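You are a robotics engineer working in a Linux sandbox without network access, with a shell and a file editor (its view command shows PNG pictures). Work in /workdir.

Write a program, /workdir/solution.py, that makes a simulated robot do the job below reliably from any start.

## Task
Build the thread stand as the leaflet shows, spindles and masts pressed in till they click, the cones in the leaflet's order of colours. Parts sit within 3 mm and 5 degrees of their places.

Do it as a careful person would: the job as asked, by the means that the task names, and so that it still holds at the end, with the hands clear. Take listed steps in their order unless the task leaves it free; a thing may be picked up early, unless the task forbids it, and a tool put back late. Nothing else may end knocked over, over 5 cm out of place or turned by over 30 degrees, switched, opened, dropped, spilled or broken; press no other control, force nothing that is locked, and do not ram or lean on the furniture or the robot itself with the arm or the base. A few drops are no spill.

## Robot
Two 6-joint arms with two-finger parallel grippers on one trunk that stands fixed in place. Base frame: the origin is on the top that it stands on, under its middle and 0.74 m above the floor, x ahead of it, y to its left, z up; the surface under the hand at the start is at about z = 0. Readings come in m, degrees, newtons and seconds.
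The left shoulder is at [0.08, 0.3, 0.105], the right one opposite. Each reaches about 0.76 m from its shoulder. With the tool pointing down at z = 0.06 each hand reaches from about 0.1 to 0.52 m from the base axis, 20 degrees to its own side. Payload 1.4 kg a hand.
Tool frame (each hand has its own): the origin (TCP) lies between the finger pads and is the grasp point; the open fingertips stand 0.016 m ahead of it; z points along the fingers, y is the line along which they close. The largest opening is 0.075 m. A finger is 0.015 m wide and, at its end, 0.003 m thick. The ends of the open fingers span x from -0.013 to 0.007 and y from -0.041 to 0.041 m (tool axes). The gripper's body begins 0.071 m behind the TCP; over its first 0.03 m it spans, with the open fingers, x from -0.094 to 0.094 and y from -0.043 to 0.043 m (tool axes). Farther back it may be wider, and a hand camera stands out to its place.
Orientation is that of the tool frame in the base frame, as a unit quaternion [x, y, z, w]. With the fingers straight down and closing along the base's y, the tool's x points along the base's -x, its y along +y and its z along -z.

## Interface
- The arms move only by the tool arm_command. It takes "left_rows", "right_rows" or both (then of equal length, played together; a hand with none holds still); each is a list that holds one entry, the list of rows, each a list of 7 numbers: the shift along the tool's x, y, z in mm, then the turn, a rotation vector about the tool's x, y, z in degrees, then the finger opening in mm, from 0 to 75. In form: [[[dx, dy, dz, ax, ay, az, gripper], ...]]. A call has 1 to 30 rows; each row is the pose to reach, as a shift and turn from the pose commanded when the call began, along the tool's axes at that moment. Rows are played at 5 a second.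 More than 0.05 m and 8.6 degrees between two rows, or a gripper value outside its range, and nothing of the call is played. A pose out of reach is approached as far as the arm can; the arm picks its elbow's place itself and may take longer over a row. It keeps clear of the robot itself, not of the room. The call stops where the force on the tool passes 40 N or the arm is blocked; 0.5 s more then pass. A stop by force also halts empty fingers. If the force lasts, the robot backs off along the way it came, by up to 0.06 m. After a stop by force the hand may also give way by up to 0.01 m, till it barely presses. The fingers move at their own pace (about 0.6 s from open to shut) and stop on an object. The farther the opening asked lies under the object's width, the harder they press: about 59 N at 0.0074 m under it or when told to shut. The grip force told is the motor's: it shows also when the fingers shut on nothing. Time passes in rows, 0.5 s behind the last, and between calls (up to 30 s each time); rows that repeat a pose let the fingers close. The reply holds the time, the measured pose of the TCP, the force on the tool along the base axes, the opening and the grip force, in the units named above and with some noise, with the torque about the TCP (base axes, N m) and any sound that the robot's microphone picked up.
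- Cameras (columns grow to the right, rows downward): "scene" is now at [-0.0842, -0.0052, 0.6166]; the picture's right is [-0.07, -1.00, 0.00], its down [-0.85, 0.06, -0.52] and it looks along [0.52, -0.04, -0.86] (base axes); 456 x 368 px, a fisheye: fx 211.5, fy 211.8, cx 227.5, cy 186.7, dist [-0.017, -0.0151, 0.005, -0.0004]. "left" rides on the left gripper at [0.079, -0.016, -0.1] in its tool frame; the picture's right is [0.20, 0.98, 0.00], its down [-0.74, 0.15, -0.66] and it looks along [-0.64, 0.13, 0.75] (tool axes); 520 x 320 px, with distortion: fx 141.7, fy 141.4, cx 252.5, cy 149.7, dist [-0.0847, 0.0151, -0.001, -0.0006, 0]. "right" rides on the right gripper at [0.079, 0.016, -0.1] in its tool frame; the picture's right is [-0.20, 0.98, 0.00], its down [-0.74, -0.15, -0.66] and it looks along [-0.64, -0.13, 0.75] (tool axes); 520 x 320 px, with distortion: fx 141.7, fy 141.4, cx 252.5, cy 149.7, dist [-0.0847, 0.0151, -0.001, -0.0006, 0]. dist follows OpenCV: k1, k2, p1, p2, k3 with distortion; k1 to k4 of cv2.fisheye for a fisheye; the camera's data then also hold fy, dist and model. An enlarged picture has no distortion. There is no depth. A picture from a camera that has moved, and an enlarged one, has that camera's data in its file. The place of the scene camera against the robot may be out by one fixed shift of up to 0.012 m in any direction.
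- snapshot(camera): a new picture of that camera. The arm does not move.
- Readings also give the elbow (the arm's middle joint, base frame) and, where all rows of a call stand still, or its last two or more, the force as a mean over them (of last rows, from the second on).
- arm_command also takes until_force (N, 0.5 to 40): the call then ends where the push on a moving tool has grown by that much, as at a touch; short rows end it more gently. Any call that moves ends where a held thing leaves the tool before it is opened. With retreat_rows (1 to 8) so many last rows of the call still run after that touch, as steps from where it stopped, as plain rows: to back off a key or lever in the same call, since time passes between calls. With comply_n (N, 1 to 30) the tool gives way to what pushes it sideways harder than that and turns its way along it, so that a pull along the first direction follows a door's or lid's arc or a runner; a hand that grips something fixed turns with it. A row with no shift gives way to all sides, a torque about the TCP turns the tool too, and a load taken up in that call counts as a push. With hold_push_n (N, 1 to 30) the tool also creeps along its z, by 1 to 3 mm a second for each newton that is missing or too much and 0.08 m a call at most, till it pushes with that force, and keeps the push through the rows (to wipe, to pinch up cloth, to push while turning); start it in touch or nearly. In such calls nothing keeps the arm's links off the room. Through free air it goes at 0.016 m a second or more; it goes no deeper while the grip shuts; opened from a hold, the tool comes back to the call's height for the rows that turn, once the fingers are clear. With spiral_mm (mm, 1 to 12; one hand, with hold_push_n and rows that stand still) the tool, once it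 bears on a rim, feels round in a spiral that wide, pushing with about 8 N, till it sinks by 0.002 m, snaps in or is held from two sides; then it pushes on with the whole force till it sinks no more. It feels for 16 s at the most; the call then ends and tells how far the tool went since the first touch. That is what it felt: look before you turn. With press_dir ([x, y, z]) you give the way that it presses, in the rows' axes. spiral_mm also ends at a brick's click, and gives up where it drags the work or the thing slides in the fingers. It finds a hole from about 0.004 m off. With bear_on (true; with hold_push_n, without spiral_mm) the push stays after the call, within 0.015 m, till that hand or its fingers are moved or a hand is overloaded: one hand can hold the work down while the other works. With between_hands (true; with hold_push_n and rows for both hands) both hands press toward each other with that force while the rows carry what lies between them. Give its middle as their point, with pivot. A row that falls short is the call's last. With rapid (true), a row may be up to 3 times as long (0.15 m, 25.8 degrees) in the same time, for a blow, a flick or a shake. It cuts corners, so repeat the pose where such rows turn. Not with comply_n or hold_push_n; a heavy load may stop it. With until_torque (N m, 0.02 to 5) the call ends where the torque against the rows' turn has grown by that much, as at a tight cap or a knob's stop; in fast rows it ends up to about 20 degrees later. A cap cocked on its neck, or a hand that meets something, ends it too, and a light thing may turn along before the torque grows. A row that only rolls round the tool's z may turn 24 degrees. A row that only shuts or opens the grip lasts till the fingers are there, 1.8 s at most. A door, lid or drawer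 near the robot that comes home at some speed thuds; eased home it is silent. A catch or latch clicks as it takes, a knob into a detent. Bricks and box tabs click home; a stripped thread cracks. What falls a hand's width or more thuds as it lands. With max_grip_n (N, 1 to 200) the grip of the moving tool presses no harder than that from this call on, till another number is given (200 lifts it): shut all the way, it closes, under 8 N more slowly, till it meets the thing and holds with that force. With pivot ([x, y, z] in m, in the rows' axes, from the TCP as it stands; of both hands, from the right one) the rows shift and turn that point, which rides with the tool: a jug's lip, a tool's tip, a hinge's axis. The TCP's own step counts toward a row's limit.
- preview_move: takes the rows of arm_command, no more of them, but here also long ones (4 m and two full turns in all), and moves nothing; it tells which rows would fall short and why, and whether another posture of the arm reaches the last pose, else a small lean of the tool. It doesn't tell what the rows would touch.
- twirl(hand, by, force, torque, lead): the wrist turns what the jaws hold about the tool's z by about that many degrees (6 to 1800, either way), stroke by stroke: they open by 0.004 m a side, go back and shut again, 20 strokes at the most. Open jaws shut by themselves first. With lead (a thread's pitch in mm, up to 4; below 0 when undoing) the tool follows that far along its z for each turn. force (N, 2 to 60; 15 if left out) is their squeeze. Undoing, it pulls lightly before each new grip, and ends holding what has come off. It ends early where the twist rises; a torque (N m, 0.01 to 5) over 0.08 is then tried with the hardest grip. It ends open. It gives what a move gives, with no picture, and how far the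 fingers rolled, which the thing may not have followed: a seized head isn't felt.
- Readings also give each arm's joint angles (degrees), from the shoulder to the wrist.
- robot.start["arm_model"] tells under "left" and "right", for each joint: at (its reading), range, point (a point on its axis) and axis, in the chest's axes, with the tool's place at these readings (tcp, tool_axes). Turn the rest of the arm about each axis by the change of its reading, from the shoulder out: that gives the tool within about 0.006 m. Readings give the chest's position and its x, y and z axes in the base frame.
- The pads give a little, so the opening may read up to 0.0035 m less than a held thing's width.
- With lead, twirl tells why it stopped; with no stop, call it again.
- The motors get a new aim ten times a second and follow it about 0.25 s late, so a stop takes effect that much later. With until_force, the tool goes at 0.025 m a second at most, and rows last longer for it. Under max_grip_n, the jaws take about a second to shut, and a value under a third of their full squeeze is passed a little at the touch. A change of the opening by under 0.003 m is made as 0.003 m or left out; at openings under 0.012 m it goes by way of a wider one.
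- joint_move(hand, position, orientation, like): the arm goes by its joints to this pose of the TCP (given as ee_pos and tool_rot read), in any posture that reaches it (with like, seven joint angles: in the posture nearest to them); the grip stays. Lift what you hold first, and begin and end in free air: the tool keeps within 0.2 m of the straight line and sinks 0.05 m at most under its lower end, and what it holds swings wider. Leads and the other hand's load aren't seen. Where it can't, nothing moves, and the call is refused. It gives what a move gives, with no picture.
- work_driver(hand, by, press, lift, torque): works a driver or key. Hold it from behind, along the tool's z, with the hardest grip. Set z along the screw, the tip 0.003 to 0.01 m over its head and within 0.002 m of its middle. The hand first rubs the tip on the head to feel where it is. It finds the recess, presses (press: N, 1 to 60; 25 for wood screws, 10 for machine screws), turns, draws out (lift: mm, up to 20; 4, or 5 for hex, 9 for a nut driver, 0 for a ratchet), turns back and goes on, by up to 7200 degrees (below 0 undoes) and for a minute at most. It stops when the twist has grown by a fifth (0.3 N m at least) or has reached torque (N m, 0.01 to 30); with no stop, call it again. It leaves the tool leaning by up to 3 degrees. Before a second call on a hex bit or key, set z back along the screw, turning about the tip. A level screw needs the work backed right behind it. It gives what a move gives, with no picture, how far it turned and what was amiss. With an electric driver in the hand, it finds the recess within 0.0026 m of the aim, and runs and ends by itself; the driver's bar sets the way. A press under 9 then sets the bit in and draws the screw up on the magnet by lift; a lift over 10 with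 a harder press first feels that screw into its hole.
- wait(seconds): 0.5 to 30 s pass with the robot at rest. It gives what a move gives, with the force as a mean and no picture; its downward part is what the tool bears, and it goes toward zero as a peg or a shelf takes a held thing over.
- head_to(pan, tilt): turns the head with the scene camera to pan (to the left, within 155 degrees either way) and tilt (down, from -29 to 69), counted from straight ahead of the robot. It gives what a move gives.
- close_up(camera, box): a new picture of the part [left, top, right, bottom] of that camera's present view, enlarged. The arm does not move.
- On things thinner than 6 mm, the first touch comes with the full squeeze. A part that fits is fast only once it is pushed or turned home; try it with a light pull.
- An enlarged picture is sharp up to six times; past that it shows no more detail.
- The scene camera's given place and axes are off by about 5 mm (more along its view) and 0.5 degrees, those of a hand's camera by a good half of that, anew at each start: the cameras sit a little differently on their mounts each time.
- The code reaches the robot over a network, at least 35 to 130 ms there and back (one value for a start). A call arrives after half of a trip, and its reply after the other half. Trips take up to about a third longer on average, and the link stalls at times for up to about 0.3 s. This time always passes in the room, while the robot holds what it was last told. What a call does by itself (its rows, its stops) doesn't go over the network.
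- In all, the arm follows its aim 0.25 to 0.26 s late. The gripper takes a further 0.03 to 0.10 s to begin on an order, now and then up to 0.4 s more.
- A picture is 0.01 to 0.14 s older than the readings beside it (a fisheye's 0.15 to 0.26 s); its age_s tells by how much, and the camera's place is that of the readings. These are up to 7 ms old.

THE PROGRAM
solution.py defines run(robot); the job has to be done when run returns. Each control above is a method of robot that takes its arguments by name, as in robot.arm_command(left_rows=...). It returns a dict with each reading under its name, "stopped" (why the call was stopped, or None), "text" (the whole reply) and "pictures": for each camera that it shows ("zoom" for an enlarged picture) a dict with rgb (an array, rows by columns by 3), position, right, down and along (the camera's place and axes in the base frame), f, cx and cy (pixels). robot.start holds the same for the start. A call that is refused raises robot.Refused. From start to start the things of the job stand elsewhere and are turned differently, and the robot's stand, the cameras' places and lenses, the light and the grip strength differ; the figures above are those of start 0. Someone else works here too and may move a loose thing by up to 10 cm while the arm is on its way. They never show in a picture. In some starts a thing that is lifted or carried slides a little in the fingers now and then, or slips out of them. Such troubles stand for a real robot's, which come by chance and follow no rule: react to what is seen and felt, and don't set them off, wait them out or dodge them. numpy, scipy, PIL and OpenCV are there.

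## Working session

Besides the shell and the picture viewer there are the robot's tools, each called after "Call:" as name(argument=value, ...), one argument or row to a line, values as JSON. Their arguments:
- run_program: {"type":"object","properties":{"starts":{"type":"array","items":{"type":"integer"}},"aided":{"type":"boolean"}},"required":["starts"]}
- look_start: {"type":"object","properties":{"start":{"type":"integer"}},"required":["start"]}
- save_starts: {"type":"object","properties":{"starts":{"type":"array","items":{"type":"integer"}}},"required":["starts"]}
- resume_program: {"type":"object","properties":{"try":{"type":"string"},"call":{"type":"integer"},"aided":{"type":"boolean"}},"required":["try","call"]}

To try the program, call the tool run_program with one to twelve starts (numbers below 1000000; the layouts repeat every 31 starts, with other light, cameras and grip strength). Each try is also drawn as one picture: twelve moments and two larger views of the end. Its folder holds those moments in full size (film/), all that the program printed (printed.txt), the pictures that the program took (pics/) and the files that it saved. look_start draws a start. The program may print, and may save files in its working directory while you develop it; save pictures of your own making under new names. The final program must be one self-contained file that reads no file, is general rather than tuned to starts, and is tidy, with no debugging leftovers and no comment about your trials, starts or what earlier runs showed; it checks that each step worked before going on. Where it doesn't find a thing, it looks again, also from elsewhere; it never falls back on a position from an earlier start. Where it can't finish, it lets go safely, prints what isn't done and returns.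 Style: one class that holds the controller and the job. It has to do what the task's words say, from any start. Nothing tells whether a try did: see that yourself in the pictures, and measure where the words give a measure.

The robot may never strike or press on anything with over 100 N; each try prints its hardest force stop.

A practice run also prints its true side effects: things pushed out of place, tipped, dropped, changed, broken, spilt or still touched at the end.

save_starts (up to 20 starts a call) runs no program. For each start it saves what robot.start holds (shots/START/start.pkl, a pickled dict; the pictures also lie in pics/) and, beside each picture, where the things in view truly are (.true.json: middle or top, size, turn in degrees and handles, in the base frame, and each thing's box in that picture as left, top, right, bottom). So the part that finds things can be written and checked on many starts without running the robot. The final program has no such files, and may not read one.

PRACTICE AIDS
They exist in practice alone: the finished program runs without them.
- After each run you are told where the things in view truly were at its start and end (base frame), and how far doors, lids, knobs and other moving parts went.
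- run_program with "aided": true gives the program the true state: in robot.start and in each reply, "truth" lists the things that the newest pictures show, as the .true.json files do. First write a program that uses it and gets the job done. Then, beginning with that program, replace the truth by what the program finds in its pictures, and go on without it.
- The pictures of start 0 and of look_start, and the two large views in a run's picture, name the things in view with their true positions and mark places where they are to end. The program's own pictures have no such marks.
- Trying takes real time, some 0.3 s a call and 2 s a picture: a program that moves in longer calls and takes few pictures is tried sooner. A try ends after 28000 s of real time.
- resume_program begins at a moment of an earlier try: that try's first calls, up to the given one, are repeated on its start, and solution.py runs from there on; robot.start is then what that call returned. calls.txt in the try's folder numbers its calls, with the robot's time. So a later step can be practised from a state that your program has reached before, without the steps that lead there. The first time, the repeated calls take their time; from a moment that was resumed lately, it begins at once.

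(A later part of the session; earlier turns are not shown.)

```bash
cd /workdir && cat src/70_job.py | sed -n 1,520p
```

```text
# ---------------------------------------------------------------- the job

class Hitch(Exception):
    """A step did not go as it should."""


@contextmanager
def forgiving():
    """A hitch ends this block, and the job goes on."""
    try:
        yield
    except Hitch as hitch:
        print(f'trying again: {hitch}')


@contextmanager
def shunning(arm, T):
    """If this block fails for any reason but a slip, later plans prefer other poses than T."""
    try:
        yield
    except Hitch as hitch:
        arm.shunned += [] if 'left the tool' in str(hitch) else [T] * (3 if 'reach' in str(hitch) else 1)
        raise


class Slot:
    """A place for a part: its pose in the base's frame, and how far above it the part engages."""

    def __init__(self, name, kind, T, entry=0.0, colour=None):
        self.name, self.kind, self.T, self.entry, self.colour = name, kind, T, entry, colour or COLOUR_OF[kind]
        self.pressed = self.done = False

    def part(self, base):
        return Thing(self.kind, base @ self.T, colour=self.colour)


def stand_slots(colours):
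    """The places on the stand, in the leaflet's order."""
    steps = [('spindle', SPINDLE_HOLES, -0.016, 0.016), ('holder', SPINDLE_HOLES, 0.0, 0.085),
             ('cone', SPINDLE_HOLES, 0.0045, 0.08), ('mast', MAST_HOLES, -0.016, 0.016)]
    slots = [Slot(f'{kind} {k + 1}', kind, pose(hole + height * UP), entry, colours[k] if kind == 'cone' else None)
             for kind, holes, height, entry in steps for k, hole in enumerate(holes)]
    for slot in slots:
        slot.pressed = slot.colour == 'steel'
    return slots + [Slot('the guide bar', 'bar', pose(0.134 * UP), 0.018)]


SQUEEZE = {'spindle': 200, 'mast': 200, 'holder': 25, 'cone': 20, 'bar': 40}
PARKED = np.array([98.0, 12.0, 55.0, 80.0, 0.0, 0.0])
Lookout = namedtuple('Lookout', 'hand place yaw')
LOOKOUTS = [Lookout(hand, [x, y, 0.21], yaw) for hand, x, y, yaw in (
    ('right', 0.06, -0.28, 0), ('right', 0.09, -0.15, 70), ('right', -0.12, -0.3, -10), ('right', -0.2, -0.1, 80),
    ('left', 0.09, 0.2, -70), ('left', 0.03, 0.3, 0), ('left', -0.15, 0.4, 30), ('left', -0.2, 0.12, -80))]
ROUNDS, REGRIP, SCENE_DOUBT = 60, 3.0, 0.0012


class Job:
    def __init__(self, robot):
        self.robot = robot
        self.arms = [ArmState(hand, robot.start) for hand in ('right', 'left')]
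        self.scene = self.base = self.bench = self.rack = None
        self.fixtures = HEAD_POST + [arm_links(hand, PARKED)[0] for hand in SIDE]
        self.loose, self.slots, self.mirages = [], [], []
        self.clicked = False

    # ------------------------------------------------------------ moving

    def call(self, name, **arguments):
        reply = getattr(self.robot, name)(**arguments)
        for arm in self.arms:
            arm.update(reply)
        heard = [line for line in reply['text'].splitlines() if line.startswith('heard')]
        self.clicked |= any('snap' in line or 'click' in line for line in heard)
        return reply

    def play(self, arm, poses, **options):
        """Commands these poses, in rows short enough."""
        path = []
        for before, T in zip([arm.command] + poses, poses):
            distance, angle = gap(before, T)
            count = int(max(distance / 0.045, angle / 8)) + 1
            path += [blend(before, T, (k + 1) / count) for k in range(count)]
        for first in range(0, len(path), 30):
            steps = [inverse(arm.command) @ T for T in path[first:first + 30]]
            rows = [np.r_[1000 * D[:3, 3], np.degrees(rotvec(D[:3, :3])), 1000 * arm.opening].tolist() for D in steps]
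            try:
                reply = self.call('arm_command', **{arm.hand + '_rows': [rows]}, **options)
            except self.robot.Refused as refusal:
                raise Hitch(f'a move was refused: {refusal}')
            arm.command = path[first:first + 30][-1]
            if reply['stopped'] or 'out of reach' in reply['text']:
                self.lose_step()
                arm.halted = True
                if 'left the tool' in reply['text']:
                    arm.held = None
                raise Hitch(f"the {arm.hand} arm stopped: {reply['stopped'] or 'out of reach'}")

    def follow(self, arm, poses):
        """Takes the tool through these true poses; each joint's command leads by its friction and its load."""
        q, commands = arm.q, []
        lead = joints_for(arm.hand, arm.command) - bearing(arm, q)
        for T in poses:
            before, q = q, arm.joints_to(T)
            lead = np.clip(np.clip(lead, -FRICTION, FRICTION) + 4 * (q - before), -FRICTION, FRICTION)
            commands.append(tool_pose(arm.hand, bearing(arm, q) + lead))
        self.play(arm, commands + commands[-1:])

    def glide(self, arm, T, step=0.012):
        """Goes straight to T."""
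        start = arm.tool
        distance, angle = gap(start, T)
        count = int(max(distance / step, angle / 4)) + 1
        self.follow(arm, [blend(start, T, (k + 1) / count) for k in range(count)])

    def travel(self, arm, T):
        """Goes to T round whatever is in the way."""
        if not arm.in_step:
            self.regain_step(arm)
        points = hand_points(arm.hand, round(1000 * max(arm.width, arm.opening)))
        if arm.held:
            points = np.vstack([points, apply(arm.held.T, arm.held.surface(0.008))])
        path = route(arm.hand, arm.tool, T, points, self.obstacles())
        self.follow(arm, [tool_pose(arm.hand, q) for q in path[1:]])

    def settle(self, arm, T, points, tolerance):
        """Brings these points of the tool where pose T has them, moving as few joints as will do."""
        boost, last = np.zeros(6), np.zeros(6)
        weights = np.r_[np.tile([2 / tolerance, 2 / tolerance, 1000], len(points)), 170, 170, 125]
        for _ in range(8):
            now = arm.tool
            misses, twist = apply(T, points) - apply(now, points), difference(T, now)[3:]
            if (np.linalg.norm(misses[:, :2], axis=1).max() < tolerance and abs(misses[:, 2]).max() < 0.003
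                    and np.linalg.norm(twist) < np.radians(1)):
                return
            _, origins, axes = arm_chain(arm.hand, arm.q)
            J = np.vstack([joint_twists(origins, axes, p)[:3] for p in apply(now, points)] + [axes.T])
            J, wanted, options = np.radians(J) * weights[:, None], np.r_[misses.ravel(), twist] * weights, []
            for use in np.array(list(product((True, False), repeat=6))[:-1]):
                step = np.zeros(6)
                step[use] = np.linalg.lstsq(J[:, use], wanted, rcond=None)[0]
                options.append((((J @ step - wanted) ** 2).sum() + ((J * JERK)[:, use] ** 2).sum(), step))
            step = min(options, key=lambda option: option[0])[1]
            way, before = np.sign(step), arm.q
            boost = np.where(way == last, boost, 0)
            idle = np.clip(joints_for(arm.hand, arm.command) - bearing(arm, before), -0.7 * FRICTION, 0.7 * FRICTION)
            q = bearing(arm, before) + np.where(way != 0, step + way * (FRICTION + boost), idle)
            self.play(arm, [tool_pose(arm.hand, np.clip(q, JOINT_LOW, JOINT_HIGH))])
            boost, last = boost + 0.12 * ((arm.q - before) * way < 0.5 * abs(step)), way

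    def set_fingers(self, arm, opening, **options):
        arm.opening = opening
        self.play(arm, [arm.command], **options)

    def lose_step(self):
        """A stop or a joint move sets the commanded poses of both arms to about the measured ones."""
        for arm in self.arms:
            arm.command, arm.in_step = arm.read.copy(), False

    def regain_step(self, arm):
        """A joint move on the spot makes this arm's commanded pose exactly known again."""
        T = shifted(arm.read, 0.002 * UP)
        try:
            self.call('joint_move', hand=arm.hand, position=T[:3, 3].tolist(),
                      orientation=Rot.from_matrix(T[:3, :3]).as_quat().tolist())
            self.lose_step()
            arm.command, arm.in_step = T, True
        except self.robot.Refused:
            pass

    def rise(self, arm, height):
        start = arm.tool
        self.follow(arm, [tool_pose(arm.hand, raised(arm.hand, start, h)) for h in np.arange(0.01, height, 0.02)])
        arm.halted = False

    def hover(self, arm, point, yaw, tilt):
        """Goes to a point given in the workplace's frame; the hand leans more where it has to."""
        T = pose(apply(self.bench, point), tool_axes(yaw, tilt))
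        self.travel(arm, tool_pose(arm.hand, raised(arm.hand, T, 0)))
        self.register(arm)

    def park(self, arm):
        T = tool_pose(arm.hand, PARKED * [SIDE[arm.hand], 1, 1, 1, 1, 1])
        if gap(arm.tool, T)[0] > 0.04:
            self.travel(arm, T)

    # ------------------------------------------------------------ seeing

    def step(self):
        """The empty places of the leaflet's first step that is not done."""
        waiting = [slot for slot in self.slots if not slot.done]
        return [slot for slot in waiting if slot.kind == waiting[0].kind]

    def built(self):
        return [slot.part(self.base) for slot in self.slots if slot.done]

    def things(self, but=None):
        stand = [Thing('base', self.base)] + self.built() if self.base is not None else []
        return [t for t in stand + self.loose + ([self.rack] if self.rack else []) if t is not but]

    def obstacles(self, but=None):
        return self.fixtures + self.things(but)

    def clutter(self, but=None):
        """What hides a lying rod, or might be taken for one."""
        return [t for t in self.obstacles(but) if t.kind not in ('ground', 'base', 'rack')] + [Thing('rim', self.base, BASE_RIM)]

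    def floor(self, P):
        """The height of what things at these places rest on."""
        supports = [Thing('mat', self.bench, [MAT]), Thing('base', self.base)] + ([self.rack] if self.rack else [])
        return np.max([t.box[1, 2] * (t.distance(P * [1, 1, 0] + MAT_Z * UP) < 0.001) for t in supports], axis=0)

    def zoom(self, arm, points, margin=0.0):
        """An enlarged picture of these points, by this arm's camera or, for None, by the scene camera."""
        wide = View(arm.lens, arm.camera_at(arm.q)[0]) if arm else self.scene
        points = np.array([p + d for p in points for d in margin * np.vstack([np.eye(3), -np.eye(3)])])
        points = points[(points - wide.eye) @ wide.T[:3, 2] > 0.5 * np.linalg.norm(points - wide.eye, axis=1)]
        if len(points) == 0:
            return None
        uv = np.clip(wide.project(points), 0, [wide.w, wide.h])
        box = np.r_[np.floor(uv.min(0)), np.ceil(uv.max(0))].astype(int)
        if min(box[2:] - box[:2]) < 8:
            return None
        picture = self.robot.close_up(camera=arm.hand if arm else 'scene', box=box.tolist())['pictures']['zoom']
        view = View(picture, wide.T, arm.white if arm else self.scene.white)
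        view.cover = list(HEAD_POST)
        for other in self.arms:
            solids, links = hand_solids(other.hand, other.width), arm_links(other.hand, other.q + np.degrees(other.x[:6]))
            view.cover += [Thing('robot', other.tool, solids[:7] if other is arm else solids)]
            view.cover += links[:2] if other is arm else links
        return view

    def sight(self, guess, reaches):
        """The base's pose near this guess, as the scene camera sees it, or None."""
        view = self.zoom(None, apply(guess, BASE_CORNERS), 0.015 + reaches[0])
        sighting = view and next(filter(None, (sight_base(view, guess, reach) for reach in reaches)), None)
        if sighting is None or sighting.marks < 3:
            return None

        def misses(x):
            return sighting.misses(self.scene.T, nudged(guess, np.array([x[0], x[1], 0, 0, 0, x[2]])))
        x = least_squares(misses, np.zeros(3), x_scale=0.01, loss='soft_l1', f_scale=0.4).x
        return nudged(guess, np.array([x[0], x[1], 0, 0, 0, x[2]])) if np.median(abs(misses(x))) < 0.5 else None

    def track_base(self, far=False):
        """Finds where the base lies now; with `far` also where it has been moved a long way."""
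        base = self.sight(self.base, (0.006, 0.02))
        if base is None and far:
            base = next(filter(lambda T: T is not None, (self.sight(T, (0.03,)) for T in base_guesses(self.overview()))), None)
        if base is not None:
            self.base = base

    def register(self, arm):
        """Lets the hand's camera see the base, to learn where the hand truly is."""
        reach = min(0.05, 2.5 * np.linalg.norm(arm.doubts(self.base[:3, 3])) + 0.004)
        view = self.zoom(arm, apply(self.base, BASE_TOP), max(0.012, reach))
        if view is None:
            return False
        sighting = sight_base(view, self.base, reach)
        if sighting is None and 0.012 <= reach < 0.025:
            sighting = sight_base(view, self.base, 0.011)
        if sighting is None or not arm.learn(arm.joints_of(view.data), sighting.view.T, sighting.information(self.base)):
            return False
        if arm.white is None:
            arm.white = white_of(sighting.view, self.base)
        return True

    def look_at(self, part, arm=None, margin=0.025):
        """The loose part as it lies now, or None if it is not there. It also shows the arm where its hand is."""
        near, far = arm and self.zoom(arm, part.points(), margin), self.zoom(None, part.points(), 0.02)
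        views, others = [view for view in (near, far) if view], self.things(part)
        if near:
            near.doubts = arm.doubts(part.centre, SCENE_DOUBT)
        found = views and (self.fit_lying_rod if part.view else self.fit_at_rest)(part, views, others)
        if not found:
            return None
        if near:
            found = found.at(shifted(found.T, -arm.adjust(found.centre, -found.drift, SCENE_DOUBT)))
        found.view = part.view
        return found

    def fit_at_rest(self, part, views, others):
        found = fit(part, views, resting_spread(part, 0.005), others)
        if len(views) > 1 and (part.lean > 25 or found.match < 0.45):
            free = fit(fit(part, views, motions(0.007, 7), others), views, motions(0.003, 3), others)
            found = max(found, free, key=lambda f: f.match)
        if part.kind == 'bar':
            rolled = fit(found.turned([0, 1, 0], np.copysign(90, found.T[2, 0])), views, resting_spread(found, 0.003), others)
            found = max(found, rolled, key=lambda f: f.match * (0.3 + np.mean([eyelet_share(v, f) for v in views])))
        return found if found.match > LEAST_MATCH[part.kind] else None

    def fit_lying_rod(self, rod, views, others):
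        """The rod where the nearest view agrees with the one that it was found in, with its point where that shows."""
        found = rested(rod, [views[0], rod.view], self.obstacles(rod), self.clutter(rod))
        if found.match < LEAST_STEEL:
            return None
        found = max(found, found.turned([1, 0, 0], 180),
                    key=lambda f: sum(taper(view, f, others) for view in views + [rod.view]))
        return fit(found, views, motions([0.001, 0.001, 0.0003], [0.3, 0.3, 1]), others)

    def search(self, overview, arm, kind, colour, count):
        """Looks closely at each patch of the colour in the overview, till `count` such parts are known."""
        part, found = Thing(kind, np.eye(4), colour=colour), []
        printed = [t for t in self.fixtures if t.kind == 'leaflet']
        alike = [t for t in self.things() if t.colour == part.colour or t.kind == 'base' and kind != 'holder']
        area = Thing('area', self.bench, [OWN_AREA])
        for point in patches(overview, part.colour, 0.008, area, printed + alike)[:count + 4] if count > 0 else ():
            if any(t.distance(point) < 0.012 for t in found):
                continue
            view = self.zoom(arm, [point], 1.3 * part.radius + 0.01)
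            thing = view and identify(part, view, point, self.things() + found, self.floor)
            if self.credible(thing) and area.distance(thing.centre * [1, 1, 0]) < 0.005 and min(
                    t.distance(thing.centre) for t in self.things() + found + printed) > 0.004:
                found.append(thing)
            if sum(t.match > 0.5 for t in found) >= count:
                break
        return sorted(found, key=lambda t: -t.match)[:max(count, 0)]

    def overview(self, arm=None):
        return self.zoom(arm, apply(self.bench, OWN_AREA.surface(0.05)))

    def missing(self, kind, colour=None):
        """How many such parts are neither on the stand nor known to lie anywhere."""
        return (sum(slot.kind == kind and colour in (None, slot.colour) for slot in self.slots)
                - sum(thing.kind == kind and colour in (None, thing.colour) for thing in self.things()))

    def search_rack(self, overview):
        """Finds the rack, and the missing rods that stand in it."""
        before, now = self.rack, self.rack and self.look_at(self.rack)
        self.rack = None
        self.rack = now or next(iter(self.search(overview, None, 'rack', None, 1)), before)
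        if before and gap(before.T, self.rack.T)[0] > 0.005:
            self.loose = [t for t in self.loose if t.kind not in RODS]
        self.search_places(Thing(kind, self.rack.T @ pose(socket)) for kind, socket in RACK_SOCKETS if self.rack)

    def search_stand(self):
        """Finds missing parts of the present step that have fallen into one of its places."""
        slots = self.step()
        self.search_places(Thing(slot.kind, shifted(self.base, 0.006 * slot.pressed * UP) @ slot.T, colour=colour)
                           for slot in slots for colour in sorted({s.colour for s in slots}))

    def search_places(self, guesses):
        for part in guesses:
            if self.missing(part.kind, part.colour) > 0 and all(gap(t.T, part.T)[0] > 0.01 for t in self.loose):
                self.loose += filter(self.credible, [self.look_at(part)])

    def glimpses(self, arm):
        """What looks like a missing rod to one camera, as it goes over the workplace piece by piece."""
        rods = [Thing(kind, np.eye(4)) for kind in RODS if self.missing(kind) > 0]
        supports, known, found = self.obstacles(), self.clutter(), []
        for rod, place in product(rods, apply(self.bench, TILES)):
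            view = (arm is None or np.linalg.norm(place - arm.tool[:3, 3]) < 0.38) and self.zoom(arm, [place], 0.14)
            for guess in steel_streaks(view, place, rod, known) if view else ():
                now = rested(guess, [view], supports, known)
                now.view = view
                found += [now] if now.match > LEAST_STEEL else []
            view = arm is None and self.zoom(None, [place, place + rod.height * UP], 0.11)
            for guess in upright_streaks(view, place, rod, self.built() + self.loose, self.floor) if view else ():
                spread = motions([0.005, 0.001, 0.0003], [0.5, 0.5, 0], turn(UP, heading(guess.centre - view.eye)))
                now = fit(guess, [view], spread, self.things(), 2)
                found += [now] if now.match > 0.54 and now.seen > 0.4 else []
        return sorted(found, key=lambda t: -t.match * t.height)

    def search_rods(self, arm):
        """Looks for missing rods that lie or stand about, and checks each from elsewhere with a hand's camera."""
        for rod in self.glimpses(arm)[:6]:
            nearest = sorted(LOOKOUTS, key=lambda out: np.linalg.norm(apply(self.bench, out.place) - rod.centre))
            for lookout in nearest[:3]:
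                if self.missing(rod.kind) > 0 and self.credible(rod) and self.apart(rod):
                    other = self.look_out(lookout)
                    if rod.view is None or np.linalg.norm(rod.view.eye - apply(other.tool, other.mount[:3, 3])) > 0.08:
                        now = self.look_at(rod, other, 0.07)
                        if now and self.apart(now):
                            self.loose.append(now)
                            break
            else:
                self.mirages.append(rod)

    def apart(self, rod):
        """Whether this rod is another than those that are known."""
        return all(t.distance(rod.points(0.01)).mean() > 0.008 for t in self.things() if t.kind in RODS)

    def credible(self, part):
        """Whether this is a part, and not one that a closer look has shown to be none."""
        return part and all(t.kind != part.kind or np.linalg.norm(t.centre - part.centre) > 0.006 for t in self.mirages)

    def survey(self, arm=None):
        """Checks that the loose parts are where they were, and looks for those that are missing."""
        overview = self.overview(arm)
        if overview is None:
            return
        for part in [t for t in self.loose if t.colour != 'steel' and arm is None]:
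            now = fit(part, [overview], resting_spread(part, 0.002), self.things(part), 1)
            if now.seen > 0.3 and (now.match < 0.3 or gap(now.T, part.T)[0] > 0.006):
                self.replace(part, self.look_at(part))
        for kind, colour in [('bar', None), ('holder', None)] + [('cone', colour) for colour in THREADS]:
            self.loose += self.search(overview, arm, kind, colour, self.missing(kind, colour))
        if arm is None:
            if max(map(self.missing, RODS)) > 0:
                self.search_rack(overview)
            self.search_stand()

    def look_out(self, lookout):
        arm, other = sorted(self.arms, key=lambda a: a.hand != lookout.hand)
        self.park(other)
        self.hover(arm, lookout.place, lookout.yaw, 25)
        return arm

    def seek(self, kinds):
        """Looks round, also with the hands' cameras, till no part of these kinds is missing."""
        for lookout in [None] + LOOKOUTS:
            if max(map(self.missing, kinds)) <= 0:
                break
            arm = lookout and self.look_out(lookout)
            if arm:
                self.survey(arm)
            self.search_rods(arm)
        for arm in self.arms:
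            self.park(arm)

    def replace(self, part, now):
        self.loose = [t for t in self.loose if t is not part] + ([now] if now else [])

    def inspect(self):
        """Whether the uppermost parts sit in their places. One that is caught out of it counts as loose."""
        done, parts = [slot for slot in self.slots if slot.done], self.built()
        view = parts and self.zoom(None, np.vstack([part.outline for part in parts]), 0.015)
        for k, (slot, part) in enumerate(zip(done, parts)):
            if any(t.kind != 'bar' and np.linalg.norm((t.T - part.T)[:2, 3]) < 0.012 for t in parts[k + 1:] + self.loose):
                continue
            now = fit(part, [view], motions([0.001, 0.001, 0.003], [2, 2, 0.3]), self.things(), 2)
            if not seated(now, part):
                now = fit(part, [self.zoom(None, part.points(), 0.05)], motions([0.002, 0.002, 0.015], [5, 5, 1]), self.things())
                astray = now.match > 0.5 and not seated(now, part)
                slot.done = not astray and (slot.pressed or seated(now, part) or now.seen < 0.2)
                self.loose += [now] if astray else []
        return all(slot.done for slot in done)

    def gauge(self, arm):
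        """Measures how the part lies in the fingers, and where the hand is with it."""
        for widen in (1, 3, 8):
            tool = arm.tool
            part = arm.held.at(tool @ arm.held.T)
            spread = motions(np.array([0.002 * widen, 0.0007, 0.002 * widen]), [0.7, 2.5 * widen, 0.7], tool[:3, :3],
                             tool[:3, 3], part.centre)
            near, far = (self.zoom(camera, part.points(), 0.008 * widen) for camera in (arm, None))
            if far:
                far.doubts = arm.doubts(part.centre)
            found = fit(part, [view for view in (near, far) if view], spread)
            if found.match > (0.4 if part.kind in RODS else 0.26):
                arm.held = found.at(inverse(tool) @ found.T)
                arm.adjust(found.centre, found.drift)
                return True
        return False

    # ------------------------------------------------------------ getting ready

    def calibrate_mount(self, arm):
        """Finds how the camera sits on the hand, by the fingertips against the wall."""
        for yaw in (10, -10, 25):
            yaw *= SIDE[arm.hand]
            self.travel(arm, pose(arm_foot(arm.hand) + turn(UP, yaw) @ [0.3, 0, 0.32], tool_axes(yaw, 78)))
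            view = self.zoom(arm, apply(arm.tool, fingertips(arm.width)), 0.014)
            mount = mount_from_fingertips(View(view.data, arm.given_mount), arm.width)
            if mount is not None:
                arm.mount = mount
                return

    def find_base(self):
        for pan, tilt in ((-5, 55), (15, 55), (-25, 50)):
            self.call('head_to', pan=pan, tilt=tilt)
            self.scene = View(self.robot.snapshot(camera='scene')['pictures']['scene'])
            for guess in base_guesses(self.scene):
                sighting = sight_base(self.zoom(None, apply(guess, BASE_CORNERS), 0.03), guess, 0.04)
                if sighting and sighting.marks >= 9:
                    self.base = level_frame(self.scene.T @ inverse(sighting.view.T) @ guess)
                    self.scene = self.scene.moved(self.base @ inverse(guess) @ sighting.view.T)
                    sighting = sight_base(self.zoom(None, apply(self.base, BASE_CORNERS), 0.015), self.base, 0.006)
                    self.scene = View(self.scene.data, sighting.view.T, white_of(sighting.view, self.base))
                    return
        raise Hitch('the base is not to be seen')

    def read_leaflet(self):
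        leaflet = next(t for t in self.fixtures if t.kind == 'leaflet')
        for points in (apply(leaflet.T, LEAFLET_CONES.reshape(-1, 3)), leaflet.outline):
            order = colour_order(self.zoom(None, points, 0.02), leaflet.T)
            if order:
                return order
        raise Hitch('the colours on the leaflet could not be read')

    def calibrate_arm(self, arm):
        """Shows the base to the hand's camera from several sides."""
        side = SIDE[arm.hand]
        for place, yaw, tilt in (([-0.08, 0.1, 0.2], 25, 25), ([0.0, 0.05, 0.24], 0, 35), ([0.0, -0.03, 0.2], 25, 40),
                                 ([0.05, 0.1, 0.2], -20, 25), ([0.0, 0.3, 0.22], -65, 15)):
            point = np.array(place) * [1, side, 1]
            self.hover(arm, point, heading(apply(self.bench, point) - arm_foot(arm.hand)) + yaw * side, tilt)
        self.park(arm)
        if arm.white is None:
            raise Hitch(f'the {arm.hand} camera does not see the base')

    def prepare(self):
        for arm in self.arms:
            self.rise(arm, 0.2)
            self.calibrate_mount(arm)
            self.park(arm)
        self.find_base()
        self.bench = self.base
        self.fixtures += [Thing('ground', np.eye(4), [Block((-0.3, 1), (-1, 1), (-0.2, 0))]),
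                          Thing('ground', self.bench, [MAT]), Thing('rest', self.bench, BAR_REST),
                          Thing('leaflet', self.bench @ LEAFLET_PLACE, [LEAFLET])]
        self.fixtures += [Thing('leaflet', self.bench @ T, [block]) for T, block in NEIGHBOURS]
        self.slots = stand_slots(self.read_leaflet())
        self.survey()
        for arm in self.arms:
            self.calibrate_arm(arm)
        self.seek(SQUEEZE)

    # ------------------------------------------------------------ choosing
```

```bash
cd /workdir && cat src/70_job.py | sed -n 520,900p
```

```text
    # ------------------------------------------------------------ choosing

    def lift_for(self, part):
        """The straight way by which a part comes free of what it stands in or on."""
        foot = apply(inverse(self.base), part.T[:3, 3])
        entries = [slot.entry + slot.T[2, 3] - foot[2] for slot in self.slots
                   if slot.kind == part.kind and np.linalg.norm(foot[:2] - slot.T[:2, 3]) < 0.01 and part.lean < 30]
        return max([0.04] + [entry + 0.018 for entry in entries]) * UP

    def way_to(self, targets, arm, grip, obstacles, bound=NEVER):
        """The cheapest way to bring a part in this grip to one of the targets: slots, each with its price."""
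        best = None
        for slot, price in sorted(targets, key=lambda target: target[1]):
            if price >= bound or slot.entry and not grip.camera_below and slot.kind != 'bar':
                continue
            part = slot.part(self.base)
            eased = part.kind == 'holder' and not slot.entry and part.lean < 10
            way = best_way(arm, part, grip.eased() if eased else grip, (slot.entry + 0.018 if slot.entry else 0.04) * UP,
                           obstacles, bound - price, self.scene.eye if slot.entry else None, slot.pressed)
            if way:
                bound = way.cost + price
                best = way._replace(cost=bound, slot=slot)
        return best

    def plan(self, part, targets, arms, bound=NEVER, but=None):
        """The cheapest plan to take the part to one of the targets."""
        best, obstacles, lift = None, self.obstacles(but or part), self.lift_for(part)
        least = min([NEVER] + [price for _, price in targets])
        for grip, arm in product(grips(part.kind), arms):
            left = bound - grip.cost
            take = left > least and best_way(arm, part, grip, lift, obstacles, left - least)
            put = take and self.way_to(targets, arm, grip, obstacles, left - take.cost)
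            if put:
                bound = grip.cost + take.cost + put.cost
                best = Plan(bound, arm, part, grip, take, put, targets)
        return best

    def free_places(self, part):
        """Level places within easy reach that have the most room round them."""
        others = [t for t in self.obstacles(part) if t.kind != 'ground']
        places = grid(np.arange(-0.28, 0.16, 0.02), np.arange(-0.36, 0.52, 0.02), MAT_Z - BASE_Z).reshape(-1, 3)
        to_edge = abs(Block(*zip(MAT.low[:2], MAT.high[:2]), (-1, 1)).distance(places))
        places = apply(self.bench, places[to_edge > 0.03])
        reach = np.min([abs(np.linalg.norm((places - arm_foot(hand))[:, :2], axis=1) - 0.31) for hand in SIDE], axis=0)
        room = np.min([t.distance(places + 0.01 * UP) for t in others], axis=0)
        merit = np.minimum(room, 0.09) - 0.3 * np.maximum(reach - 0.04, 0)
        for _ in range(4):
            place = places[np.argmax(merit)]
            merit[np.linalg.norm(places - place, axis=1) < 0.11] = -1
            yield place

    def spots(self, part, lying):
        """Slots where the part may be set down for a while, lying or standing."""
        poses, entry, turns = [], 0.0, resting_turns(part.kind, heading(self.bench[:3, 1]))
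        if part.kind in RODS and not lying:
            poses, entry = [self.rack.T @ pose(at) for kind, at in RACK_SOCKETS if self.rack and kind == part.kind], 0.018
        elif part.kind == 'bar' and not lying:
            poses = [self.bench @ BAR_ON_REST]
        else:
            for place, R in product(self.free_places(part), turns if part.kind == 'bar' else turns[1:] if lying else turns[:1]):
                height = self.floor(place) - ((part.corners - part.middle) @ R.T)[:, 2].min()
                poses.append(pose(np.r_[place[:2], height] - R @ part.middle, R))
        others = [t for t in self.obstacles(part) if t.kind not in ('ground', 'rest', 'rack' if entry else '')]
        return [Slot('a free place', part.kind, inverse(self.base) @ T, entry, part.colour) for T in poses
                if clearances(part.at(T).points()[None], others)[0] > 0.012]

    def detour(self, part, targets, bound):
        """A plan that first sets the part down where it is better to take."""
        best, aside = None, []
        for lying in (False, True):
            onward, limit = targets + aside, bound - REGRIP
            for spot in self.spots(part, lying):
                then = self.plan(spot.part(self.base), onward, self.arms, limit, part)
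                if then:
                    aside, limit = aside + [(spot, REGRIP + then.cost)], min(limit, then.cost + 3)
            best = self.plan(part, aside, self.arms, bound) or best
            bound = best.cost if best else bound
        return best

    def make_room(self, part):
        """A plan that takes away a loose thing that lies close beside the part."""
        for other in self.loose:
            if other.kind not in RODS and other is not part and other.distance(part.points(0.01)).min() < 0.03:
                targets = [(spot, REGRIP * lying) for lying in (False, True) for spot in self.spots(other, lying)
                           if spot.part(self.base).distance(part.points(0.01)).min() > 0.05]
                plan = self.plan(other, targets, self.arms, 20)
                if plan:
                    return plan

    def choose(self, slots):
        """The plan for the next part of this step. What lies on the base is in the way, and goes first."""
        parts = [t for t in self.loose if t.kind == slots[0].kind]
        in_way = [t for t in parts if Thing('base', self.base).distance(t.points()).min() < 0.003 and t.centre[2] > BASE_Z]
        options = []
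        for part in sorted(in_way or parts, key=lambda t: (t.lean < 45) == (t.kind == 'cone')):
            others = [t for t in self.loose if t is not part]
            targets = [(slot, 0.0) for slot in slots if slot.colour == part.colour
                       and all(t.distance(slot.part(self.base).points(0.01)).min() > 0.002 for t in others)][:1]
            plan = self.plan(part, targets, self.arms)
            if plan and plan.cost < 5:
                return plan
            options.append((plan.cost if plan else NEVER, part, targets, plan))
        for cost, part, targets, plan in sorted(options, key=lambda option: option[0]):
            plan = cost > 9 and self.detour(part, targets, cost) or plan
            plan = (not plan or plan.take.cost > 15) and self.make_room(part) or plan
            if plan:
                return plan
        raise Hitch(f'there is no way to take a {slots[0].kind}')

    # ------------------------------------------------------------ handling

    def approach(self, plan):
        """Brings the open hand near the part and looks at it. Gives the plan for the part as it lies now."""
        arm = plan.arm
        for _ in range(4):
            arm.opening = arm.loose_opening = plan.take.opening
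            with shunning(arm, plan.take.T):
                self.travel(arm, shifted(plan.take.T, plan.take.free))
            self.register(arm)
            before, part = plan.part, self.look_at(plan.part, arm)
            self.replace(before, part)
            if part is None:
                self.mirages.append(before)
                raise Hitch(f'a {before.kind} is not where it was')
            if gap(before.T, part.T)[0] < 0.006 and gap(before.T, part.T)[1] < 7:
                take = plan.take._replace(T=part.T @ inverse(before.T) @ plan.take.T)
                return plan._replace(part=part, take=take)
            plan = self.plan(part, plan.targets, [arm], plan.cost + 6)
            if plan is None:
                raise Hitch(f'a {part.kind} lies otherwise than thought')
        raise Hitch(f'a {part.kind} does not keep still')

    def take(self, plan):
        """Grips the part and lifts it. The fingertips touch the ground beside a lying rod."""
        arm, part, T = plan.arm, plan.part, plan.take.T
        for share in (0.75, 0.15):
            self.glide(arm, shifted(T, share * plan.take.free))
        if part.kind in RODS and part.lean > 45:
            self.settle(arm, shifted(T, 0.15 * plan.take.free), np.zeros((1, 3)), 0.0015)
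            self.glide(arm, shifted(T, -0.004 * UP), 0.004)
        else:
            self.glide(arm, T, 0.005)
            self.settle(arm, T, np.zeros((1, 3)), 0.0015)
        self.set_fingers(arm, 0.0, max_grip_n=SQUEEZE[part.kind])
        self.replace(part, None)
        arm.presses = 0
        if not 0.5 * plan.grip.width < arm.width < plan.grip.width + 0.005:
            raise Hitch(f'the fingers did not close on the {part.kind}')
        held, grip = inverse(arm.tool) @ part.T, inverse(part.T) @ T
        R = swing(held[:3, :3] @ grip[:3, 1], [0, 1, 0]) @ held[:3, :3]
        arm.held = part.at(pose(apply(held, grip[:3, 3]) * [1, 0, 1] - R @ grip[:3, 3], R))
        self.lift(arm, part, plan.take.carry)

    def lift(self, arm, part, carry):
        """Lifts the gripped part. A rod that leans in its hole is first set upright, or it would take the rack along."""
        start, in_rack = arm.tool, self.rack and part.kind in RODS and self.rack.distance(part.T[:3, 3]) < -0.005
        if in_rack:
            pivot = apply(part.T, 0.008 * UP)
            start = pose(pivot, swing(part.T[:3, 2], UP)) @ pose(-pivot) @ start
            self.glide(arm, start, 0.004)
        self.glide(arm, shifted(start, carry))
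        if in_rack and self.rack_hangs(part.T[:3, 3]):
            self.glide(arm, start)
            arm.held = None
            raise Hitch(f'the {part.kind} sticks in the rack')

    def rack_hangs(self, socket):
        """Whether the rack is seen lifted at this socket."""
        view, others = self.zoom(None, self.rack.points(), 0.04), self.things(self.rack)
        still = fit(self.rack, [view], resting_spread(self.rack, 0.003), others, 2)
        free = fit(self.rack.at(shifted(self.rack.T, 0.012 * UP)), [view], motions([0.004, 0.004, 0.01], [4, 5, 2]), others)
        return free.match > max(still.match + 0.08, 0.4) and apply(free.T @ inverse(self.rack.T), socket)[2] > socket[2] + 0.012

    def tool_for(self, arm, goal, near):
        """The tool's pose that puts the held part at `goal`, turned about its axis to lie nearest to `near`."""
        spin = heading((inverse(goal) @ near @ arm.held.T)[:3, 0])
        if arm.held.kind == 'bar':
            spin = 180 * round(spin / 180)
        return goal @ pose([0, 0, 0], turn(UP, spin)) @ inverse(arm.held.T)

    def guiding_points(self, arm):
        return apply(arm.held.T, MAST_HOLES if arm.held.kind == 'bar' else np.zeros((1, 3)))

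    def heights_over(self, arm, slot):
        return (apply(arm.tool, self.guiding_points(arm)) - (self.base @ slot.T)[:3, 3])[:, 2]

    def on_pins(self, slot, doubt):
        """The bar's place on the masts' pins as they stand; the masts may lean by about `doubt` degrees."""
        offsets = []
        for hole, mast in zip(apply(self.base, MAST_HOLES), [part for part in self.built() if part.kind == 'mast']):
            spread = motions(np.zeros(3), [0.3 + doubt, doubt, 0], about=hole, centre=mast.centre)
            now = fit(mast, [self.zoom(None, mast.points(), 0.012)], spread, self.things())
            offsets.append(apply(now.T - mast.T, [0, 0, mast.height]) * (now.match > LEAST_MATCH['mast']))
        yaw = (offsets[1] - offsets[0]) @ self.base[:3, 0] / np.ptp(MAST_HOLES[:, 1])
        return nudged(self.base @ slot.T, np.r_[np.mean(offsets, axis=0)[:2], 0, 0, 0, yaw])

    def shoulder_turn(self, arm, q):
        """The turn of the shoulder alone that lowers the held part, at posture q, by a millimetre."""
        before, after = (apply(tool_pose(arm.hand, q + k * SHOULDER), self.guiding_points(arm)) for k in (0, 1))
        return SHOULDER * 0.001 / (before - after)[:, 2].mean()

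    def dip(self, arm, millimetres):
        """Lowers the held part by the shoulder alone: joints that start together do not keep step."""
        before = joints_for(arm.hand, arm.command)
        after = bearing(arm, arm.q) + millimetres * self.shoulder_turn(arm, arm.q) + 1.6 * FRICTION
        self.play(arm, [tool_pose(arm.hand, before + t * SHOULDER * (after - before)) for t in (0.4, 0.7, 1)])

    def aim(self, arm, slot, way, goal):
        """Holds the part, by sight, where a dip will take it into the mouth of `goal`."""
        tolerance = 0.0015 if slot.kind == 'cone' else 0.0007 if slot.kind == 'bar' else 0.0005
        for attempt in range(5):
            self.register(arm)
            if not self.gauge(arm):
                raise Hitch(f'{slot.name} is not to be seen in the fingers')
            q = arm.joints_to(shifted(self.tool_for(arm, goal, way.T), (slot.entry + 0.002) * UP))
            height = np.clip(1000 * (self.heights_over(arm, slot).mean() - slot.entry), 4.5, 7)
            T, points = arm.tool_at(q - (height - 2) * self.shoulder_turn(arm, q)), self.guiding_points(arm)
            misses = apply(T, points) - apply(arm.tool, points)
            if attempt and np.linalg.norm(misses[:, :2], axis=1).max() < 1.4 * tolerance and abs(misses[:, 2]).max() < 0.003:
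                return
            if abs(misses).max() > 0.004:
                self.glide(arm, T)
            self.settle(arm, T, points, tolerance)

    def press(self, arm, slot, way):
        """Pushes a rod straight down, harder and harder, till it clicks."""
        seat, self.clicked = self.tool_for(arm, self.base @ slot.T, way.T), False
        arm.presses += 1
        for force in range(6, 34, 3):
            height = self.heights_over(arm, slot)[0]
            if self.clicked or height < -0.008 or force > 12 and height > slot.entry - 0.005:
                break
            q = pushing(arm.hand, arm.joints_to(shifted(seat, height * UP)), arm.held.T[:3, 3], force)
            self.play(arm, [tool_pose(arm.hand, np.clip(q, JOINT_LOW + 0.5, JOINT_HIGH - 0.5))] * 2)
        self.play(arm, [blend(arm.command, arm.read, t) for t in (0.4, 0.7, 0.9)])
        return self.clicked

    def insert(self, arm, way):
        """Puts the held part into or onto its place. After a miss it aims anew, and a little to the sides."""
        slot = way.slot
        along = unit((self.base @ slot.T)[:3, 3] * [1, 1, 0] - self.scene.eye * [1, 1, 0])
        across = cross(UP, along)
        for tries, offset in enumerate((0, 0, -along, along, across, -across, -2 * along, 2 * along)):
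            if arm.presses > 1:
                arm.held, arm.presses = arm.held.turned([1, 0, 0], 180), 0
                raise Hitch(f'{slot.name} does not click, so it may be upside down')
            self.track_base()
            goal = self.on_pins(slot, 0.1 + 0.1 * tries) if slot.kind == 'bar' else self.base @ slot.T
            goal = shifted(goal, 0.001 * offset)
            self.aim(arm, slot, way, goal)
            seat, self.clicked = self.tool_for(arm, goal, way.T), False
            self.dip(arm, 1000 * (self.heights_over(arm, slot).mean() - slot.entry) + 4.5)
            self.glide(arm, shifted(seat, (slot.entry - 0.01) * UP), 0.004)
            depth = slot.entry - self.heights_over(arm, slot).max()
            if slot.pressed and depth > 0.0037 and (self.clicked or self.press(arm, slot, way)):
                return
            if not slot.pressed and depth > 0.0055:
                self.glide(arm, shifted(seat, 0.0005 * UP), 0.007)
                if self.heights_over(arm, slot).max() < 0.008:
                    return
            self.glide(arm, shifted(seat, (slot.entry + 0.008) * UP), 0.007)
        raise Hitch(f'{slot.name} does not go in')

    def back_out(self, arm, slot):
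        """Draws the held part straight off the place; one that does not come is to be let go where it is."""
        def depth():
            return slot.entry - self.heights_over(arm, slot).min() if arm.held else -np.inf

        for _ in range(3):
            with forgiving():
                if depth() > -0.004:
                    self.glide(arm, shifted(arm.tool, (depth() + 0.02) * UP), 0.007)
        if depth() > 0:
            arm.held = None

    def set_down(self, arm, way):
        """Lowers the held part till it rests on the free place."""
        part = arm.held.at(way.T @ arm.held.T)
        self.glide(arm, shifted(way.T, (self.floor(part.centre) - part.box[0, 2] - 0.001) * UP), 0.006)

    def put(self, arm, targets):
        """Brings the held part to one of the targets, and lets it go there."""
        def find_way():
            return self.way_to(targets, arm, Grip(inverse(arm.held.T), arm.width + 0.0015), self.obstacles())

        for _ in range(3):
            way, before = find_way(), arm.held.T
            if way is None:
                raise Hitch(f'the {arm.held.kind} cannot be put down in this grip')
            with shunning(arm, way.T):
                self.travel(arm, shifted(way.T, way.carry))
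            self.register(arm)
            self.gauge(arm)
            if gap(before, arm.held.T)[0] < 0.006 and gap(before, arm.held.T)[1] < 6:
                break
        try:
            with shunning(arm, way.T):
                (self.insert if way.slot.entry else self.set_down)(arm, way)
        except Hitch:
            self.back_out(arm, way.slot)
            raise
        arm.held, way.slot.done = None, True
        self.set_fingers(arm, way.opening)
        self.glide(arm, shifted(arm.tool, way.free))

    def carry_out(self, plan):
        """Takes a part and puts it in its place; if that fails with the part in the hand, it is set down."""
        arm = plan.arm
        with forgiving():
            arm.failures += 1
            if arm.failures % 3 == 0:
                arm.forget()
                self.calibrate_arm(arm)
            plan = self.approach(plan)
            with shunning(arm, plan.take.T):
                self.take(plan)
            self.put(arm, plan.targets)
            arm.failures = 0
        for aside in (False, True, True):
            with forgiving():
                if arm.held:
                    self.rise(arm, 0.04)
                    self.put(arm, [(spot, REGRIP * lying) for lying in (False, True) for spot in self.spots(arm.held, lying)]
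                             if aside else plan.targets)
        self.stand_clear(arm)

    def stand_clear(self, arm):
        """Opens the hand, lifts it off whatever it is at, and takes the arm out of the way."""
        for _ in range(3):
            with forgiving():
                part, arm.held = arm.held and arm.held.at(arm.tool @ arm.held.T), None
                if part:
                    self.glide(arm, shifted(arm.tool, (self.floor(part.centre) - part.box[0, 2]) * UP))
                if arm.opening == 0 or arm.halted:
                    self.set_fingers(arm, arm.loose_opening)
                    self.rise(arm, 0.08)
                return self.park(arm)

    # ------------------------------------------------------------ the whole

    def build(self):
        stuck = 0
        for _ in range(ROUNDS):
            self.track_base(far=True)
            self.survey()
            if not self.inspect():
                continue
            slots = self.step()
            if not slots or stuck > 2:
                return
            try:
                self.seek([slots[0].kind])
                plan = self.choose(slots)
            except Hitch as hitch:
                print(f'looking again: {hitch}')
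                self.loose, self.mirages, stuck = [t for t in self.loose if t.kind != slots[0].kind], [], stuck + 1
                for arm in self.arms:
                    self.stand_clear(arm)
                continue
            self.carry_out(plan)

    def run(self):
        try:
            self.prepare()
            self.build()
        except Hitch as hitch:
            print(f'giving up: {hitch}')
        for arm in self.arms:
            self.stand_clear(arm)
        waiting = [slot.name for slot in self.slots if not slot.done]
        print('not done: ' + ', '.join(waiting or ['the stand']) if waiting or not self.slots else 'the stand is built')


def run(robot):
    Job(robot).run()
```

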